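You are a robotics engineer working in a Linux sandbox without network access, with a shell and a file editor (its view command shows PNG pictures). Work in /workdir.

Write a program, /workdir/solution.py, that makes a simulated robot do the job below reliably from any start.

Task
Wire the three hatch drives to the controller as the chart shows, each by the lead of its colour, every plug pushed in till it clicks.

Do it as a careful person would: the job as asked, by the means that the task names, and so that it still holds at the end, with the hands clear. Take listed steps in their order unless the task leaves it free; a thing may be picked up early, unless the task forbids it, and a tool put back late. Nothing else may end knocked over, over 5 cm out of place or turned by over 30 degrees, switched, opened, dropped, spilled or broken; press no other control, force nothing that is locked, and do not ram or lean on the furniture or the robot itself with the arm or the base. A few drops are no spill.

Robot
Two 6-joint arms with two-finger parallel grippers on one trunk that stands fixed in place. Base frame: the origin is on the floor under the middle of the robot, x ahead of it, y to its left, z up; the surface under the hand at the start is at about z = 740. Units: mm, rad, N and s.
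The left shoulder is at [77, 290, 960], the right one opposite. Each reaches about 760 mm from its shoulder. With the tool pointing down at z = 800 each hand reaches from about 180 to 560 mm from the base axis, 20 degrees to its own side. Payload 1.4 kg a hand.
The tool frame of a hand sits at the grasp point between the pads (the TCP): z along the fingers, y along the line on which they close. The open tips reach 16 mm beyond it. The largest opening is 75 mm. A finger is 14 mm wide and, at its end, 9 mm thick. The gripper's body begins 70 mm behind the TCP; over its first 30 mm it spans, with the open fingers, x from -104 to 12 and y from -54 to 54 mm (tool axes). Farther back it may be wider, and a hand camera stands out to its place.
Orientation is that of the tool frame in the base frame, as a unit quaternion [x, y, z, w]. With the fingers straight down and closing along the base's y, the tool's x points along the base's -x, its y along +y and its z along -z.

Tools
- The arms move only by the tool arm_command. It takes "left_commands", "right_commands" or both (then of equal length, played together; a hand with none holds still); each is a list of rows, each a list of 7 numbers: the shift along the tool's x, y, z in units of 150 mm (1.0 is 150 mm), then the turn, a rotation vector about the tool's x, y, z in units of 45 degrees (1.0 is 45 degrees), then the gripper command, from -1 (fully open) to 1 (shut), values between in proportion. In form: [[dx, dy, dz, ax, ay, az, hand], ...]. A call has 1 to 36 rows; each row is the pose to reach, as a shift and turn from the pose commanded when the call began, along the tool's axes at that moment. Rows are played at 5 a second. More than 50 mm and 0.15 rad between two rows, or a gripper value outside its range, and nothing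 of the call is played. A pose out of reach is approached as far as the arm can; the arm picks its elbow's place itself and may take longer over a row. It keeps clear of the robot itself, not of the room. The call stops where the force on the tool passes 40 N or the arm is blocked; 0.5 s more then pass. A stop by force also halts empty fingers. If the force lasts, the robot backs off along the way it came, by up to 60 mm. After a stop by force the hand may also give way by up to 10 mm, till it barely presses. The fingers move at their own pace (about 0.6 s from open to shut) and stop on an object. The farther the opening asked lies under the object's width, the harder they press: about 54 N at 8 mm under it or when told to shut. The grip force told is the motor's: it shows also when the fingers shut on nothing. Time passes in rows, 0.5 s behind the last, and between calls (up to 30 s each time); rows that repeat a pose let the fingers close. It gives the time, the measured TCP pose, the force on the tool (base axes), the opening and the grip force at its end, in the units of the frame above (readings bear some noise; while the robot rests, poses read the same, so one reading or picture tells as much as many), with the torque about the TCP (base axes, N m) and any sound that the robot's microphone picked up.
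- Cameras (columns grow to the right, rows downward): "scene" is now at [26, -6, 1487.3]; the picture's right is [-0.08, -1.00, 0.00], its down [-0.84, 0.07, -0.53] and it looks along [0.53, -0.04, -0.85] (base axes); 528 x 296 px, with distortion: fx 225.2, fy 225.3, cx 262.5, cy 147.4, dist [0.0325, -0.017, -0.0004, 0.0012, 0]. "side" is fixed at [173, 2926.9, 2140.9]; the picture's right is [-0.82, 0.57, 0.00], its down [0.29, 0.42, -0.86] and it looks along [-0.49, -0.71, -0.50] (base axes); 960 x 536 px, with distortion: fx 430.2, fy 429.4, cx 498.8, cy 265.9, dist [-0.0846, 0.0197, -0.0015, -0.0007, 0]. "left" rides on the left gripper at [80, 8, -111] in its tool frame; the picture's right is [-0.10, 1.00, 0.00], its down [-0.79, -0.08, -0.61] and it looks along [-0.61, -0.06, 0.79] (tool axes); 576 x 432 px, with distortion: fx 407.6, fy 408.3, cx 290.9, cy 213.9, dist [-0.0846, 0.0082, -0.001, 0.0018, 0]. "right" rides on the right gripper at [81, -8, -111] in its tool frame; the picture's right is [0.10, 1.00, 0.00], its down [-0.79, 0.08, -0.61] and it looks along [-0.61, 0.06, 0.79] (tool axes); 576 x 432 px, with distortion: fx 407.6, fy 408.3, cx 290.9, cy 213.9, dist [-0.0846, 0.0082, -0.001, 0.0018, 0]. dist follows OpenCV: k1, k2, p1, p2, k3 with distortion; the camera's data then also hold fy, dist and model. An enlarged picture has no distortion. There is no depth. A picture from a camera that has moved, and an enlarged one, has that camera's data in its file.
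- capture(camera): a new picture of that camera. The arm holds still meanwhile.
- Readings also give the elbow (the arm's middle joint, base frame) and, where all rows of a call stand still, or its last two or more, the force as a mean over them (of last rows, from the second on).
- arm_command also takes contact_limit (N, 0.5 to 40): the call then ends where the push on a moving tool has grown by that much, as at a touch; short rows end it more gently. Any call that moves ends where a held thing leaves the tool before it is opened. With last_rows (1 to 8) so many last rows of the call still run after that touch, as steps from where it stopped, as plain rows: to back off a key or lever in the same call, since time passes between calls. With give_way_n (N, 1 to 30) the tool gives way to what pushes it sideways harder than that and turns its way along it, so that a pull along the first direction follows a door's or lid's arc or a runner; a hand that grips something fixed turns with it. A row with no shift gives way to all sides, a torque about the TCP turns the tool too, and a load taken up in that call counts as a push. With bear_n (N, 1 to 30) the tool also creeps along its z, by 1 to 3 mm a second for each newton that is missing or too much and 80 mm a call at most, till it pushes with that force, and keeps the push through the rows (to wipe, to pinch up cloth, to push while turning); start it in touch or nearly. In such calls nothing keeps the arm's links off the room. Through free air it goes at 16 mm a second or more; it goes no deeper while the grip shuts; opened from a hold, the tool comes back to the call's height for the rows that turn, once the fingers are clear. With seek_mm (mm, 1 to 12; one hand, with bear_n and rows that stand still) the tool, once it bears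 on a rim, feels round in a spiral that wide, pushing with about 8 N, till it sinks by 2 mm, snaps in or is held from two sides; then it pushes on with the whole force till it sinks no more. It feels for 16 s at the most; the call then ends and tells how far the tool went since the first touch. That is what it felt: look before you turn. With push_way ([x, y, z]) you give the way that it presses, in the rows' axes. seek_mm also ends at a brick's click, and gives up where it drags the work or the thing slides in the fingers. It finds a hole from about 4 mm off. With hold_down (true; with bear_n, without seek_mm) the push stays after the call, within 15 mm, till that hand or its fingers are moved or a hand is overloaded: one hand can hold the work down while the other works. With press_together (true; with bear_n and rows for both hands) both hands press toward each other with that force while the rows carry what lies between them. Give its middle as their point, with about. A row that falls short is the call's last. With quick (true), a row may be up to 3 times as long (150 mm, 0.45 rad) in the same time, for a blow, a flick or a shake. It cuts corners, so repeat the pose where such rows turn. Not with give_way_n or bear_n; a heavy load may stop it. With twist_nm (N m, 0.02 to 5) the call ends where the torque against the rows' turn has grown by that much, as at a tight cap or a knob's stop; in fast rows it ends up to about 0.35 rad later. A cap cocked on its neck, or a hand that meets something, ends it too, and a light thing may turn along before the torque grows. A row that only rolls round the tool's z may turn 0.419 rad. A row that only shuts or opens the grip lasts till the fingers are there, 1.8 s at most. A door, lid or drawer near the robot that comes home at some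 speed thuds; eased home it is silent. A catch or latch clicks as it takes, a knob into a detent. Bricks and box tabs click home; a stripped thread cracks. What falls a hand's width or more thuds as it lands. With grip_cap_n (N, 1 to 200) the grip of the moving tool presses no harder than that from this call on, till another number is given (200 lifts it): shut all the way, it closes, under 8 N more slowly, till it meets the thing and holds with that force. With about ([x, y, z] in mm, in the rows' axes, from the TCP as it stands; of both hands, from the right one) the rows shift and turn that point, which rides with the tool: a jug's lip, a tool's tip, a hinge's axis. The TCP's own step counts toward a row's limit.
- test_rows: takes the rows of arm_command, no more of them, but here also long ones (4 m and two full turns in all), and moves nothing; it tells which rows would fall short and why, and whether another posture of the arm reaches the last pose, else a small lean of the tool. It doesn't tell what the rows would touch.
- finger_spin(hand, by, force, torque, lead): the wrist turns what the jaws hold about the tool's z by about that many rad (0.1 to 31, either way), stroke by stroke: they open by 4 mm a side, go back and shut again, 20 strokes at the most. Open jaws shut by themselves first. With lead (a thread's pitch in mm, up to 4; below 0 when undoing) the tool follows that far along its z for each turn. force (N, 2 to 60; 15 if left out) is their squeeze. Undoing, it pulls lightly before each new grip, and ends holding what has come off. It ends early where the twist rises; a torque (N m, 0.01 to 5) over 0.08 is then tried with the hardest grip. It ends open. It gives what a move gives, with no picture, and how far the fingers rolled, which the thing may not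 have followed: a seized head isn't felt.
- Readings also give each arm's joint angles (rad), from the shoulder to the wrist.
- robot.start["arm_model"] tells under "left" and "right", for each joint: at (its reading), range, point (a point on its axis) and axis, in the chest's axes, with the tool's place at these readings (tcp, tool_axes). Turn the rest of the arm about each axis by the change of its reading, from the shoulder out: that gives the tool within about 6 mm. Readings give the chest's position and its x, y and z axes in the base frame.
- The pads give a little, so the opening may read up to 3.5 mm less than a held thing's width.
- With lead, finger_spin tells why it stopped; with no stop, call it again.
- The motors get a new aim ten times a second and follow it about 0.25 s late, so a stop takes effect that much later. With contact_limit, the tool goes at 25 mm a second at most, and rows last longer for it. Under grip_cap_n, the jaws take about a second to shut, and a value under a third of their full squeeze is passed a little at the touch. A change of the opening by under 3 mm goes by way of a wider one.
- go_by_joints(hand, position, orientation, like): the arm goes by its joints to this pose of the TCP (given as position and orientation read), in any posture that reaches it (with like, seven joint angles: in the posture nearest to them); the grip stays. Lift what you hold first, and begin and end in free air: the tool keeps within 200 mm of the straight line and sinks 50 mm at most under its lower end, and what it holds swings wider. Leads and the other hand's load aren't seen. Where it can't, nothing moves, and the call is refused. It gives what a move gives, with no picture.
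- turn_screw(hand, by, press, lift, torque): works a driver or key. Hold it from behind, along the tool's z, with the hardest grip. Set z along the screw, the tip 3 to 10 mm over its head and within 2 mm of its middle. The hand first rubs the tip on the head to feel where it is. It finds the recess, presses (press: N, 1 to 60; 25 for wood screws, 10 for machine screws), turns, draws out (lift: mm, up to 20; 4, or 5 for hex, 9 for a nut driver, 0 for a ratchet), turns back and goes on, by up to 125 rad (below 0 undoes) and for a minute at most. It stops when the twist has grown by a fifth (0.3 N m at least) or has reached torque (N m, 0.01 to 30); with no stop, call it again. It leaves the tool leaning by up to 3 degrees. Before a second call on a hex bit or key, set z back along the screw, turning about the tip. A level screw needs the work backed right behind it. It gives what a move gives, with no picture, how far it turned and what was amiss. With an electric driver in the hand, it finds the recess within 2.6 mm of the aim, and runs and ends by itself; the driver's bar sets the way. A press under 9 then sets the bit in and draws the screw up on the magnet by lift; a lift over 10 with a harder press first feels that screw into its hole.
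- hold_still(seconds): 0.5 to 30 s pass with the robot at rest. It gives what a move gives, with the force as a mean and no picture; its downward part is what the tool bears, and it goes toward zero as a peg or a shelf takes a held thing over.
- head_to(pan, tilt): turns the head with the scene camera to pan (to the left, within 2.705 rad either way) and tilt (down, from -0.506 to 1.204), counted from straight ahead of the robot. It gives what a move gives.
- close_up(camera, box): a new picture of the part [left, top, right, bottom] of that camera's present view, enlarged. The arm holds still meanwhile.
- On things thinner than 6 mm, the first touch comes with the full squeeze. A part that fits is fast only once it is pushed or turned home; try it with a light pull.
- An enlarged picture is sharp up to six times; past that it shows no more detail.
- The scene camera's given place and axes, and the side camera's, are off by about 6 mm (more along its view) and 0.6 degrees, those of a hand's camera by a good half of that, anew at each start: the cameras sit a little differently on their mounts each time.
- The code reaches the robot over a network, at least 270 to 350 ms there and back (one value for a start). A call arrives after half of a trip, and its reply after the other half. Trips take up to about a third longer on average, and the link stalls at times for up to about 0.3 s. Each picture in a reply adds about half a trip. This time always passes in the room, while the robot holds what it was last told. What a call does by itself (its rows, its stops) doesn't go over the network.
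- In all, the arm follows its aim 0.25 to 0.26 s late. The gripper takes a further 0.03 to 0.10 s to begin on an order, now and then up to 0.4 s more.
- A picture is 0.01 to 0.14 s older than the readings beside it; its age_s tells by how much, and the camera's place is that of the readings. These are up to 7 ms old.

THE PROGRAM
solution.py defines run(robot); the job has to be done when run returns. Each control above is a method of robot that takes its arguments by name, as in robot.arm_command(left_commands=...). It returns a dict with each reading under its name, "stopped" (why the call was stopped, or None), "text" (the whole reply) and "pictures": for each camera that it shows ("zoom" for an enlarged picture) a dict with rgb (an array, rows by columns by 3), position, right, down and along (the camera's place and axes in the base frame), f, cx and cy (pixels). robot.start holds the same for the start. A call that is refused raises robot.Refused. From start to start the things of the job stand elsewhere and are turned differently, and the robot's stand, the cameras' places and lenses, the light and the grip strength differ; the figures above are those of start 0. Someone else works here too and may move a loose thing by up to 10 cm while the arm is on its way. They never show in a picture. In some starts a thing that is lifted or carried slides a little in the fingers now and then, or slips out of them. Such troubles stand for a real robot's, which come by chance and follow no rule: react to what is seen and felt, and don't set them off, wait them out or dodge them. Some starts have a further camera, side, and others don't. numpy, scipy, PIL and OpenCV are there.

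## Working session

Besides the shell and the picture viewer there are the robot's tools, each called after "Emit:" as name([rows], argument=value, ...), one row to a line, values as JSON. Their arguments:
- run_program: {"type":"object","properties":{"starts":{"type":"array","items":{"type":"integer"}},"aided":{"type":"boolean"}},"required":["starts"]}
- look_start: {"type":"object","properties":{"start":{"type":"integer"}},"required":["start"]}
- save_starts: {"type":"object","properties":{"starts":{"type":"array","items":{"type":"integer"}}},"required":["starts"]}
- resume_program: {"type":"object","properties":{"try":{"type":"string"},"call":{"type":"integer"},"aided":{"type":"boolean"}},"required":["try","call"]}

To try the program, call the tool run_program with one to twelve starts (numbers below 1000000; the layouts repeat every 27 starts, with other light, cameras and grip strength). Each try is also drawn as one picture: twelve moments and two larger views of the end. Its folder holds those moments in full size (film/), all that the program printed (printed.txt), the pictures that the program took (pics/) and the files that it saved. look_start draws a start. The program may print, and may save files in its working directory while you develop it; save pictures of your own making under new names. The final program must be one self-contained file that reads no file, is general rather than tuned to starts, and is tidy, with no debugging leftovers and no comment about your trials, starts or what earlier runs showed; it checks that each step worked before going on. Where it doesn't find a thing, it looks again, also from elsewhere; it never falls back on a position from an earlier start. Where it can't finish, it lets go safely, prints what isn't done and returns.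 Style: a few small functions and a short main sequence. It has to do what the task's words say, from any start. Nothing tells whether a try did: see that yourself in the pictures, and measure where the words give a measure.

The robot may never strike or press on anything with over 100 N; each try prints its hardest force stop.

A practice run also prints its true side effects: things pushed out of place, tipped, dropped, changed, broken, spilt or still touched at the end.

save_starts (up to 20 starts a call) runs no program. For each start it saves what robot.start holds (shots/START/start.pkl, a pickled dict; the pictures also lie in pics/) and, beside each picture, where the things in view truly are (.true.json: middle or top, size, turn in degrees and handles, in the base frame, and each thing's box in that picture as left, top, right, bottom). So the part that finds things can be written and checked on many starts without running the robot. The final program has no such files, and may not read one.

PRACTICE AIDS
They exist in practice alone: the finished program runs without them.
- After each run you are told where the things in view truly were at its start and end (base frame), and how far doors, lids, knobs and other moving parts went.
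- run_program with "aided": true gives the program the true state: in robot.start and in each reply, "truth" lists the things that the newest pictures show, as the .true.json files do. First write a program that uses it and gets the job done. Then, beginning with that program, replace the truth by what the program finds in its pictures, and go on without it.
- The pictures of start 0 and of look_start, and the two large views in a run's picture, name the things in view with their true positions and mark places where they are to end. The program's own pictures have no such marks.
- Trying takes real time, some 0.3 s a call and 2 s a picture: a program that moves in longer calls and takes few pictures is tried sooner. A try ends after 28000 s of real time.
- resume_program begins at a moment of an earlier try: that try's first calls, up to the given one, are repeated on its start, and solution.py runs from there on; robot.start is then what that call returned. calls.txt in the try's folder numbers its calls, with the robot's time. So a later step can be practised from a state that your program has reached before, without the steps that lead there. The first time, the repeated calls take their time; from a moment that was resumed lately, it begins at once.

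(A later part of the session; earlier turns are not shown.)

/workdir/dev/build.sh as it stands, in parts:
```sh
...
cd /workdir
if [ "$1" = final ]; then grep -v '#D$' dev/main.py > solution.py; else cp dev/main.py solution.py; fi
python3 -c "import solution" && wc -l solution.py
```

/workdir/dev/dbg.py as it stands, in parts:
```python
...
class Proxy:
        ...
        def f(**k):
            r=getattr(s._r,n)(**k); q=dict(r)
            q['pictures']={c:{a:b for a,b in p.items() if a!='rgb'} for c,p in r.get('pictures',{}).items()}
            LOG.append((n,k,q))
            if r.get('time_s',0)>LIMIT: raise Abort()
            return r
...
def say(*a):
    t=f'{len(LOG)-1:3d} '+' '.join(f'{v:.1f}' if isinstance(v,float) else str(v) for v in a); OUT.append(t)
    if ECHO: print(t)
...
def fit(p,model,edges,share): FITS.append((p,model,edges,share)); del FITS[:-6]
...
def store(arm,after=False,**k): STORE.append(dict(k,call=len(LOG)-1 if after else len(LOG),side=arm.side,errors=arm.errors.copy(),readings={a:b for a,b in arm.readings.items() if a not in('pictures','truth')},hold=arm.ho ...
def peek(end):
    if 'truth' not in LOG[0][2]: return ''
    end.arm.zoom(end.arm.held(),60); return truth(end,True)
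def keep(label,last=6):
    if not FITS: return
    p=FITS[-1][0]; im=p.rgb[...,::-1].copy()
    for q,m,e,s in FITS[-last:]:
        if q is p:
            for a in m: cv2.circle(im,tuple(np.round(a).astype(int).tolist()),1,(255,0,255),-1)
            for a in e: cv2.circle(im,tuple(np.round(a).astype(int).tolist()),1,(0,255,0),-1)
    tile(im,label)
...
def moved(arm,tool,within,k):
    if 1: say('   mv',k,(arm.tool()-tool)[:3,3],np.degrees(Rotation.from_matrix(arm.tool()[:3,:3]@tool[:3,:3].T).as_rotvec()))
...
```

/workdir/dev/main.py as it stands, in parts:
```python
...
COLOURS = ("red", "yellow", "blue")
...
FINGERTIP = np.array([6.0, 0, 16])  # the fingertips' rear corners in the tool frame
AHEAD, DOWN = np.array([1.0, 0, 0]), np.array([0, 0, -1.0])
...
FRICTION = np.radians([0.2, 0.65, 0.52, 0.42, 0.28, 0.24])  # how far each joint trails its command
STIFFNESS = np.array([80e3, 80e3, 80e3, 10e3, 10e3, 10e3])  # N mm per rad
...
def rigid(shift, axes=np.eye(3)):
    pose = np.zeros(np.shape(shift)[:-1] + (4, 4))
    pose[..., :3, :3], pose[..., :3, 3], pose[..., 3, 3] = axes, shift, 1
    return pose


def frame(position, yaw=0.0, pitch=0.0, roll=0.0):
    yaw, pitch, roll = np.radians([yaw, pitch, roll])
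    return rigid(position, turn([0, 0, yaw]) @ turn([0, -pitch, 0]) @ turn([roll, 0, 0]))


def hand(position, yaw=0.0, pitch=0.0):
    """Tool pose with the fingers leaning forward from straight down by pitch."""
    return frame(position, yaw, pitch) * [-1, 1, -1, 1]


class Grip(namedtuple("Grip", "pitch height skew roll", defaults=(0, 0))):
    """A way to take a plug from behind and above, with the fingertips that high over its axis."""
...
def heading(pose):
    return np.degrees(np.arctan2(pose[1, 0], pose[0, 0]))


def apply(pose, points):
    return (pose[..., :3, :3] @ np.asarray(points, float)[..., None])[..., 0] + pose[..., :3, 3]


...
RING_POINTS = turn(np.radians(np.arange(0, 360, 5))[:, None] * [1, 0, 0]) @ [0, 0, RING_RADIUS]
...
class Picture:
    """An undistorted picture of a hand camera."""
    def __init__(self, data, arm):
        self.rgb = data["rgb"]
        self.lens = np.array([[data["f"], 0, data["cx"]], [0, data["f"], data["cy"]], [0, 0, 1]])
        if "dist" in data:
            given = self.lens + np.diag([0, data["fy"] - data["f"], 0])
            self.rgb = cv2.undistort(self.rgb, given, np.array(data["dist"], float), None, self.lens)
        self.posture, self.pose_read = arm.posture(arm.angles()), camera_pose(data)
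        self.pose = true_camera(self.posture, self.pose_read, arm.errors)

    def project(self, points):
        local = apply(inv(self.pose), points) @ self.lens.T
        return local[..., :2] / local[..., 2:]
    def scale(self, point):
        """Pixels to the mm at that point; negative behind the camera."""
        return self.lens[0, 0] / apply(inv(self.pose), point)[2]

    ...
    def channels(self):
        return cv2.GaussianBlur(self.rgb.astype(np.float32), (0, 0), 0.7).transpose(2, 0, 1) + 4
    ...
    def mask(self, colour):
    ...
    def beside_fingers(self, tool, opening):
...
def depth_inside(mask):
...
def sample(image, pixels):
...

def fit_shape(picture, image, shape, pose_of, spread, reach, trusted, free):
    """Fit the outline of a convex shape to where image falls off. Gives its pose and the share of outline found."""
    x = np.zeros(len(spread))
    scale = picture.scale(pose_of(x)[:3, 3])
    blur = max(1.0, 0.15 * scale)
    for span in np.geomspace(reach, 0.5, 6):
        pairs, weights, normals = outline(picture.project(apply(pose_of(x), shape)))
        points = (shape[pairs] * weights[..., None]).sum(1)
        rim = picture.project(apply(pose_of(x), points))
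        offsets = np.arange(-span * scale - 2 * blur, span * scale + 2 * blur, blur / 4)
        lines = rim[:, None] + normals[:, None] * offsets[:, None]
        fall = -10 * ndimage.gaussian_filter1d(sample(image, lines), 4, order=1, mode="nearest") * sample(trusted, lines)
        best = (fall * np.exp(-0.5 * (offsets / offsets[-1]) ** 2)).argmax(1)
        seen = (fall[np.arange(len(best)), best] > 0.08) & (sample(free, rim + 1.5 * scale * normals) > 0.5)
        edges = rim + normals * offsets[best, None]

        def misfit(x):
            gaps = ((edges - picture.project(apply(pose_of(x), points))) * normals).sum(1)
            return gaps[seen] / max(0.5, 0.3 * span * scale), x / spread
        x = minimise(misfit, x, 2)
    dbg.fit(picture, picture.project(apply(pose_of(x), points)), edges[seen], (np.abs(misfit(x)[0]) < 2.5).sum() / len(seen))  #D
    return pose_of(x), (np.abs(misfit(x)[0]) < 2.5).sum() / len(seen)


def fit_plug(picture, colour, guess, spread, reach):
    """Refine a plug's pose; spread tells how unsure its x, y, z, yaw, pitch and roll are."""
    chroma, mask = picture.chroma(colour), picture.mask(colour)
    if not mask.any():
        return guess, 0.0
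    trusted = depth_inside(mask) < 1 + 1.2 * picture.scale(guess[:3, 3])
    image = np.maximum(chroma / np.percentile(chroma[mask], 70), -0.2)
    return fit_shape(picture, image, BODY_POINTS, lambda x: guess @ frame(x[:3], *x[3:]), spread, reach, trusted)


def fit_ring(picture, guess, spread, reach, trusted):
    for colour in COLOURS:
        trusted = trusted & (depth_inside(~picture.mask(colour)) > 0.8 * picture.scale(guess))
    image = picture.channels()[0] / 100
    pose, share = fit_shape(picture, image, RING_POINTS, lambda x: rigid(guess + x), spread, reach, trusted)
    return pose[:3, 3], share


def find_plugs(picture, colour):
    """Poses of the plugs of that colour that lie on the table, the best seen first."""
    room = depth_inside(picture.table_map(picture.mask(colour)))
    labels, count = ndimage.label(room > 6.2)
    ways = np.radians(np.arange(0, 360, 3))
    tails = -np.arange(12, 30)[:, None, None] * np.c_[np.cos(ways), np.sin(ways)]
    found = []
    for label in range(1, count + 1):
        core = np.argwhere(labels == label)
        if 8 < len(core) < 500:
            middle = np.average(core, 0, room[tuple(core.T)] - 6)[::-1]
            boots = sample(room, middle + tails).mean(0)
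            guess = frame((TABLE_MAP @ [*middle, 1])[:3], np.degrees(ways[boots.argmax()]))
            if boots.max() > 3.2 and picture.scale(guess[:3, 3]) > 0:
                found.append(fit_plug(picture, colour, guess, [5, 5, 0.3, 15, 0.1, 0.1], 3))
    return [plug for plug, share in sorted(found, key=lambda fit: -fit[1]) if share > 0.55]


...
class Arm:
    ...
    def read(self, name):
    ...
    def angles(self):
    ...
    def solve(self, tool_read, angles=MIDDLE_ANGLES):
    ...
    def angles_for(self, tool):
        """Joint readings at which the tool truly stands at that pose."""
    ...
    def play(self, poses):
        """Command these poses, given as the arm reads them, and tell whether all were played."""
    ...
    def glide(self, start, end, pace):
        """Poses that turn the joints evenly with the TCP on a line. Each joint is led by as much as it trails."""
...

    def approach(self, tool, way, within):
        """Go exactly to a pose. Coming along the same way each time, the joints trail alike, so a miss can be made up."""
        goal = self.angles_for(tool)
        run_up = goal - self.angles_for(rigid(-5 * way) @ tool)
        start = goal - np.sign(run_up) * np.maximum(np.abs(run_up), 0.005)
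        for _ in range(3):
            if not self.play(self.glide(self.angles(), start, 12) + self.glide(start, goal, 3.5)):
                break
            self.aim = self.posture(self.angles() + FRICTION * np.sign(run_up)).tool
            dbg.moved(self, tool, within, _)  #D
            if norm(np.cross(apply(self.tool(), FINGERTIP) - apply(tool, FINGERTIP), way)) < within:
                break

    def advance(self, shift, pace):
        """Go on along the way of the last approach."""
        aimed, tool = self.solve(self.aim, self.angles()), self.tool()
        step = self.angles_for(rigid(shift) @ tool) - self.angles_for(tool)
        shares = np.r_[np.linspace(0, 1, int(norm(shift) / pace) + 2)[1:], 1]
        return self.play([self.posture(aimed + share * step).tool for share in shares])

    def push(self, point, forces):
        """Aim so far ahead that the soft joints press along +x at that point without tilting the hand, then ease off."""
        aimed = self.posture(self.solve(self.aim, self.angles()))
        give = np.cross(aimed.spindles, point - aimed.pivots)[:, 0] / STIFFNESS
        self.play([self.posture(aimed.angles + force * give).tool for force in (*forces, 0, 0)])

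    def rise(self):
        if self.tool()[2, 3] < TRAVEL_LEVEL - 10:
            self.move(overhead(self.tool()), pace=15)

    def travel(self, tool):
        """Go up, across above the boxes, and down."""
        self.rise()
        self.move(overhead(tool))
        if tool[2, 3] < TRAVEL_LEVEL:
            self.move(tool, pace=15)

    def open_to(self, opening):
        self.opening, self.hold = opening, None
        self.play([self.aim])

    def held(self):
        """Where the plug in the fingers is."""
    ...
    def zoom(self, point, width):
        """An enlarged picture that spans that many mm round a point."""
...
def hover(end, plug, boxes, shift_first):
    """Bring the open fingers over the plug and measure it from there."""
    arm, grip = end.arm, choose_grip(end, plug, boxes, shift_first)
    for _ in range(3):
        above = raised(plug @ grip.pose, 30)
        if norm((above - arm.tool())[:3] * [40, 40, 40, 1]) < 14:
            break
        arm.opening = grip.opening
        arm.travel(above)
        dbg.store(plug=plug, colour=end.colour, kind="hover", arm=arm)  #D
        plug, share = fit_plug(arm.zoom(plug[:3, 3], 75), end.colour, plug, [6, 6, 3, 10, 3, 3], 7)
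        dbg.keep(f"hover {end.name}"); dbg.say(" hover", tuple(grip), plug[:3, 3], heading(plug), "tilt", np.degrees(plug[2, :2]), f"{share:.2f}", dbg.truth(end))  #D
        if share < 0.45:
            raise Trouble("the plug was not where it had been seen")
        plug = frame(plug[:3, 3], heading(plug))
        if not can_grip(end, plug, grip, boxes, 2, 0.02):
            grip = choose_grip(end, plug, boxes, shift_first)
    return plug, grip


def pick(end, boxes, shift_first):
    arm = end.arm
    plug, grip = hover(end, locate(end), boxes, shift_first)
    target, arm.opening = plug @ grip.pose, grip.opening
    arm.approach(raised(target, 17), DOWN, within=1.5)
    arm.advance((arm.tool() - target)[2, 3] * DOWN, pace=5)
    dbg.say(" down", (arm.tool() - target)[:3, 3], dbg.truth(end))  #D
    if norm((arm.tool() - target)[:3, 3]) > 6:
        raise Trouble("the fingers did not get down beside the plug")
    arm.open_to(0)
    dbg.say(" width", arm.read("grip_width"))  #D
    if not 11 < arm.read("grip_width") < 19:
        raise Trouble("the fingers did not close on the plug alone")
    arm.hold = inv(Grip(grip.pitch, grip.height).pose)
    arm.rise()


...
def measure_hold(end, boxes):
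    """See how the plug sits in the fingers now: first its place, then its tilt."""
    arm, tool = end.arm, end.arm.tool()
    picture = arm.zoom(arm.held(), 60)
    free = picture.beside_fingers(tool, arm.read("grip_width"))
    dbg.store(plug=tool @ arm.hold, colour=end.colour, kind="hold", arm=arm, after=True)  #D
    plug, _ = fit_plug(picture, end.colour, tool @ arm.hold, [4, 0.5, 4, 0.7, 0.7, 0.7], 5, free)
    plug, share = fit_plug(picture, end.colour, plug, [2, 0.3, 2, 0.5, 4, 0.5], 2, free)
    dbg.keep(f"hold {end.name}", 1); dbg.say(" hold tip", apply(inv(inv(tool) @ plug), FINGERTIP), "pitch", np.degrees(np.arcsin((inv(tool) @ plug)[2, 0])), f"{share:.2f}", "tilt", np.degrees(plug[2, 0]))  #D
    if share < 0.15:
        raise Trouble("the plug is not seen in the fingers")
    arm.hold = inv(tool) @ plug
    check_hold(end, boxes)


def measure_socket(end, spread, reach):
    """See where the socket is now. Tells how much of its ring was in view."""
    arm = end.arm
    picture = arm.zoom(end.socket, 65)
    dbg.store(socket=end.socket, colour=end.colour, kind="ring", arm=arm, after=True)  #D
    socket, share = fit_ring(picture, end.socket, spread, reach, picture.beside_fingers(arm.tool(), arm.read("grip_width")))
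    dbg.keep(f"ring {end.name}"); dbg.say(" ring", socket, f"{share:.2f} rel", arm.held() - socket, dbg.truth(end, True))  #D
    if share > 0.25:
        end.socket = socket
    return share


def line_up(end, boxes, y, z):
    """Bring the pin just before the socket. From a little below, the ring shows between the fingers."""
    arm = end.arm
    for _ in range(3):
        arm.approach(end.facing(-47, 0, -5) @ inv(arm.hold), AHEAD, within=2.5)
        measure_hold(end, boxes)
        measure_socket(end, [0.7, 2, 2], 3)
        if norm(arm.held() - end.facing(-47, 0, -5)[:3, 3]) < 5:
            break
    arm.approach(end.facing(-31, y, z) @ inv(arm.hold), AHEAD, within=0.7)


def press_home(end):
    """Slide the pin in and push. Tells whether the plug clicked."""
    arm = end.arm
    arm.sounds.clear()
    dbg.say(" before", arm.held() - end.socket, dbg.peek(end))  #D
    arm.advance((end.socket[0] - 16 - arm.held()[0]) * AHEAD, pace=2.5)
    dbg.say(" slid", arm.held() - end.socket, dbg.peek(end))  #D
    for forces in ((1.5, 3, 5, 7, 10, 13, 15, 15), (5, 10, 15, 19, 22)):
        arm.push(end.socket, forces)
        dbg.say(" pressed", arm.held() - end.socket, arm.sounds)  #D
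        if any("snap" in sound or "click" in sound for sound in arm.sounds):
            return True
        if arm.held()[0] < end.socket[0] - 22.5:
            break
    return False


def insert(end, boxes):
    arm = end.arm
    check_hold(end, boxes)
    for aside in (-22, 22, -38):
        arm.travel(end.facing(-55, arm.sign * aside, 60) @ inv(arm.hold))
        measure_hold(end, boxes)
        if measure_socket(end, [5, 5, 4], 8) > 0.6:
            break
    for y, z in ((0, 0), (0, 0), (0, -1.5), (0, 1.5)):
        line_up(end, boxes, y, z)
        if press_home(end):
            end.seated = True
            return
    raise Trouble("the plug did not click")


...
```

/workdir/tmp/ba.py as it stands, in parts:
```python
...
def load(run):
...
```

```bash
cd /workdir; python3 - <<'E'
s=open('dev/main.py').read()
def rep(a,b,n=1):
    global s
    assert s.count(a)>=1,a
    s=s.replace(a,b,n)
def between(a,b,new):
    global s
    i=s.index(a); j=s.index(b,i); s=s[:i]+new+s[j:]
rep('reach, trusted, free):','reach, trusted):')
rep('(sample(free, rim + 1.5 * scale * normals) > 0.5)','(sample(picture.free, rim + 1.5 * scale * normals) > 0.5)')
rep('* sample(trusted, lines)','* sample(trusted & picture.free, lines)')
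rep('''arm.errors)

    def project''','''arm.errors)
        self.free = self.beside_fingers(arm.tool(), arm.read("grip_width"))

    def project''')
between('def fit_ring','def find_plugs','''def fit_ring(picture, guess, spread, reach):
    leads = np.any([picture.mask(colour) for colour in COLOURS], 0)
    trusted = depth_inside(~leads) > 0.8 * picture.scale(guess)
    pose, share = fit_shape(picture, picture.channels()[0] / 100, RING_POINTS, lambda x: rigid(guess + x), spread, reach, trusted)
    return pose[:3, 3], share


def fit_lying_plug(picture, colour, guess):
    """A twisted lead may hold its plug on an edge, so several rolls are tried. The pose given leaves the roll out."""
    fits = [fit_plug(picture, colour, guess @ frame([0, 0, 0], roll=roll), [6, 6, 3, 10, 5, 12], 7) for roll in (0, -30, 30)]
    plug, share = max(fits, key=lambda fit: fit[1])
    dbg.say("  roll", np.degrees(np.arcsin(plug[2, 1])), [round(fit[1], 2) for fit in fits])  #D
    return frame(plug[:3, 3], heading(plug), np.degrees(np.arcsin(plug[2, 0]))), share


''')
rep('''    free = picture.beside_fingers(tool, arm.read("grip_width"))
''','')
rep(', 5, free)',', 5)'); rep(', 2, free)',', 2)')
rep(', reach, picture.beside_fingers(arm.tool(), arm.read("grip_width")))',', reach)')
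rep("plug, share = fit_plug(arm.zoom(plug[:3, 3], 75), end.colour, plug, [6, 6, 3, 10, 3, 3], 7)","plug, share = fit_lying_plug(arm.zoom(plug[:3, 3], 75), end.colour, plug)")
rep("        plug = frame(plug[:3, 3], heading(plug))\n","")
between('    def approach(self','    def rise(self','''    def approach(self, tool, way, within):
        """Go exactly to a pose. Coming along the same way each time, the joints trail alike, so a miss can be made up."""
        goal = self.angles_for(tool)
        run_up = goal - self.angles_for(rigid(-5 * way) @ tool)
        start = goal - np.sign(run_up) * np.maximum(np.abs(run_up), 0.005)
        for _ in range(4):
            if not self.play(self.glide(self.angles(), start, 12) + self.glide(start, goal, 3.5)):
                return
            dbg.moved(self, tool, within, _)  #D
            if norm(np.cross(apply(self.tool(), FINGERTIP) - apply(tool, FINGERTIP), way)) < within:
                return
            self.aim = self.posture(goal + FRICTION * np.sign(run_up) + 0.7 * (self.angles() - goal)).tool

    def step(self, shift):
        """The joints' present aim, and their turn for a small shift of the tool."""
        tool = self.tool()
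        return self.solve(self.aim, self.angles()), self.angles_for(rigid(shift) @ tool) - self.angles_for(tool)

    def advance(self, shift, pace):
        """Go on along the way of the last approach."""
        aimed, step = self.step(shift)
        shares = np.r_[np.linspace(0, 1, int(norm(shift) / pace) + 2)[1:], 1]
        return self.play([self.posture(aimed + share * step).tool for share in shares])

    def push(self, point, depth):
        """Go on along +x till it clicks. The aim leads so that the soft joints press at the point without tilting the hand."""
        aimed, step = self.step(depth * AHEAD)
        posture = self.posture(aimed)
        give = np.cross(posture.spindles, point - posture.pivots)[:, 0] / STIFFNESS
        for forces in (range(2, 17, 2), (19, 22, 25)):
            finished = self.play([self.posture(aimed + min(1, force / 10) * step + force * give).tool for force in forces])
            dbg.say(" pressed", self.held() - point, self.sounds, self.read("force"))  #D
            if self.clicked() or not finished:
                break
        if finished:
            self.play([self.posture(aimed + step + force * give).tool for force in (10, 4, 0)])

    def clicked(self):
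        return any("snap" in sound or "click" in sound for sound in self.sounds)

''')
between('    dbg.say(" before"','def insert','''    dbg.say(" before", arm.held() - end.socket, dbg.peek(end))  #D
    arm.advance((end.socket[0] - 22 - arm.held()[0]) * AHEAD, pace=2.5)
    dbg.say(" slid", arm.held() - end.socket, dbg.peek(end))  #D
    arm.push(end.socket, depth=8.5)
    return arm.clicked()


''')
rep("AHEAD, within=0.7)","AHEAD, within=1.3)")
rep("DOWN, within=1.5)","DOWN, within=2)")
open('dev/main.py','w').write(s)
E
cat > tmp/refit.py <<'E'
import sys,pickle,glob,json,time,collections; sys.path.insert(0,'dev'); sys.path.insert(0,'tmp')
import main; from main import *
import dbg
from t5 import L
class R: pass
def items(run,s,kinds):
    d=f'runs/{run}_start{s}'; log=pickle.load(open(d+'/log.pkl','rb')); rob=R(); rob.start=log[0][2]; A={h:Arm(rob,h) for h in('left','right')}
    zs=sorted(glob.glob(d+'/pics/*_zoom.png'),key=lambda f:int(f.split('/')[-1].split('_')[0])); calls=[i for i,l in enumerate(log) if l[0]=='close_up']
    assert len(zs)==len(calls),(len(zs),len(calls))
    F=dict(zip(calls,zs))
    for it in pickle.load(open(d+'/store.pkl','rb')):
        if it['kind'] in kinds and it['call'] in F:
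            a=A[it['side']]; a.errors=it['errors']; a.readings=it['readings']; a.hold=it['hold']; r=log[it['call']][2]
            it['arm']=a; it['truth']=[t for t in r.get('truth',[]) if t['name']==it['colour']+' plug']
            it['pic']=lambda a=a,r=r,it=it:Picture(dict(r['pictures']['zoom'],rgb=cv2.imread(F[it['call']])[...,::-1].copy()),a)
            yield it
def mont(name='tmp/m.png',n=5):
    t=dbg.TILES[:20]; t+=[t[0]*0]*(-len(t)%n); cv2.imwrite(name,np.vstack([np.hstack(t[i:i+n]) for i in range(0,len(t),n)]))
E
cat > tmp/r1.py <<'E'
from refit import *
for s,calls in((18,(48,51,71,74,101,65,84,95)),(6,(108,156,102,150)),(0,(221,265,399,392)),(23,(176,170)),(8,(207,201))):
    last=None
    for it in items('020',s,('hold','hover')):
        if not any(0<=c-it['call']<=(0 if it['kind']=='hold' else 1) for c in calls): continue
        p=it['pic'](); tool=it['arm'].tool(); t=time.time()
        if it['kind']=='hold':
            plug,_=fit_plug(p,it['colour'],tool@inv(Grip(40,-4.5).pose),[4,.5,4,.7,.7,.7],5); plug,sh=fit_plug(p,it['colour'],plug,[2,.3,2,.5,4,.5],2)
            print(s,it['call'],apply(inv(inv(tool)@plug),FINGERTIP),'%.1f %.2f'%(np.degrees(np.arcsin((inv(tool)@plug)[2,0])),sh),'%.1fs'%(time.time()-t)); dbg.keep(f"{s}/{it['call']}",1)
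        else:
            plug,sh=fit_lying_plug(p,it['colour'],it['plug']); print(s,it['call'],plug[:3,3],heading(plug).round(),np.degrees(plug[2,0]).round(),dbg.OUT[-1],'%.1fs'%(time.time()-t))
            dbg.FITS[-1]=max(dbg.FITS[-3:],key=lambda f:f[3]); dbg.keep(f"{s}/{it['call']}",1)
mont()
E
python3 tmp/r1.py
```

```text
18 48 [-8.5 -0.3 -5.4] 39.4 0.37 0.2s
18 51 [-8.1 -0.5 -5.7] 39.4 0.36 0.2s
18 65 [ 447.1 -336.9  748.6] -46.0 1.0  -1   roll 22.8 [np.float64(0.92), np.float64(0.91), np.float64(0.92)] 0.3s
18 71 [-12.9  -0.2   0.3] 40.8 0.50 0.1s
18 74 [-13.2  -0.7   0.2] 40.9 0.49 0.1s
18 84 [ 447.8 -342.1  749. ] -44.0 1.0  -1   roll -58.4 [np.float64(0.33), np.float64(0.91), np.float64(0.91)] 0.3s
18 95 [ 447.6 -342.   749.1] -44.0 1.0  -1   roll -58.5 [np.float64(0.84), np.float64(0.91), np.float64(0.91)] 0.4s
18 101 [-17.3  -0.6   2.2] 39.7 0.51 0.2s
6 102 [ 358.8 -279.4  751. ] -53.0 -11.0  -1   roll -0.3 [np.float64(0.93), np.float64(0.92), np.float64(0.53)] 0.4s
6 108 [-17.4  -1.7  -3.6] 46.3 0.33 0.2s
6 150 [ 341.7 -289.6  752.4] -59.0 -15.0  -1   roll 0.5 [np.float64(0.77), np.float64(0.51), np.float64(0.66)] 0.4s
6 156 [-21.4  -1.8  -3. ] 46.9 0.31 0.2s
0 221 [-3.5  0.  -4.4] 33.8 0.42 0.2s
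0 265 [-6.4 -0.2 -6. ] 41.7 0.36 0.1s
0 392 [ 442.3 -211.9  748.6] -43.0 -10.0  -1   roll -0.5 [np.float64(0.93), np.float64(0.93), np.float64(0.91)] 0.2s
0 399 [-19.5  -0.9  -3.3] 45.3 0.32 0.3s
23 176 [-12.4  -0.2  -4.2] 43.8 0.38 0.2s
8 201 [445.  415.2 751. ] 50.0 -8.0  -1   roll 2.3 [np.float64(0.88), np.float64(0.73), np.float64(0.89)] 0.3s
8 207 [-15.6   0.7  -4.7] 43.5 0.33 0.2s
```

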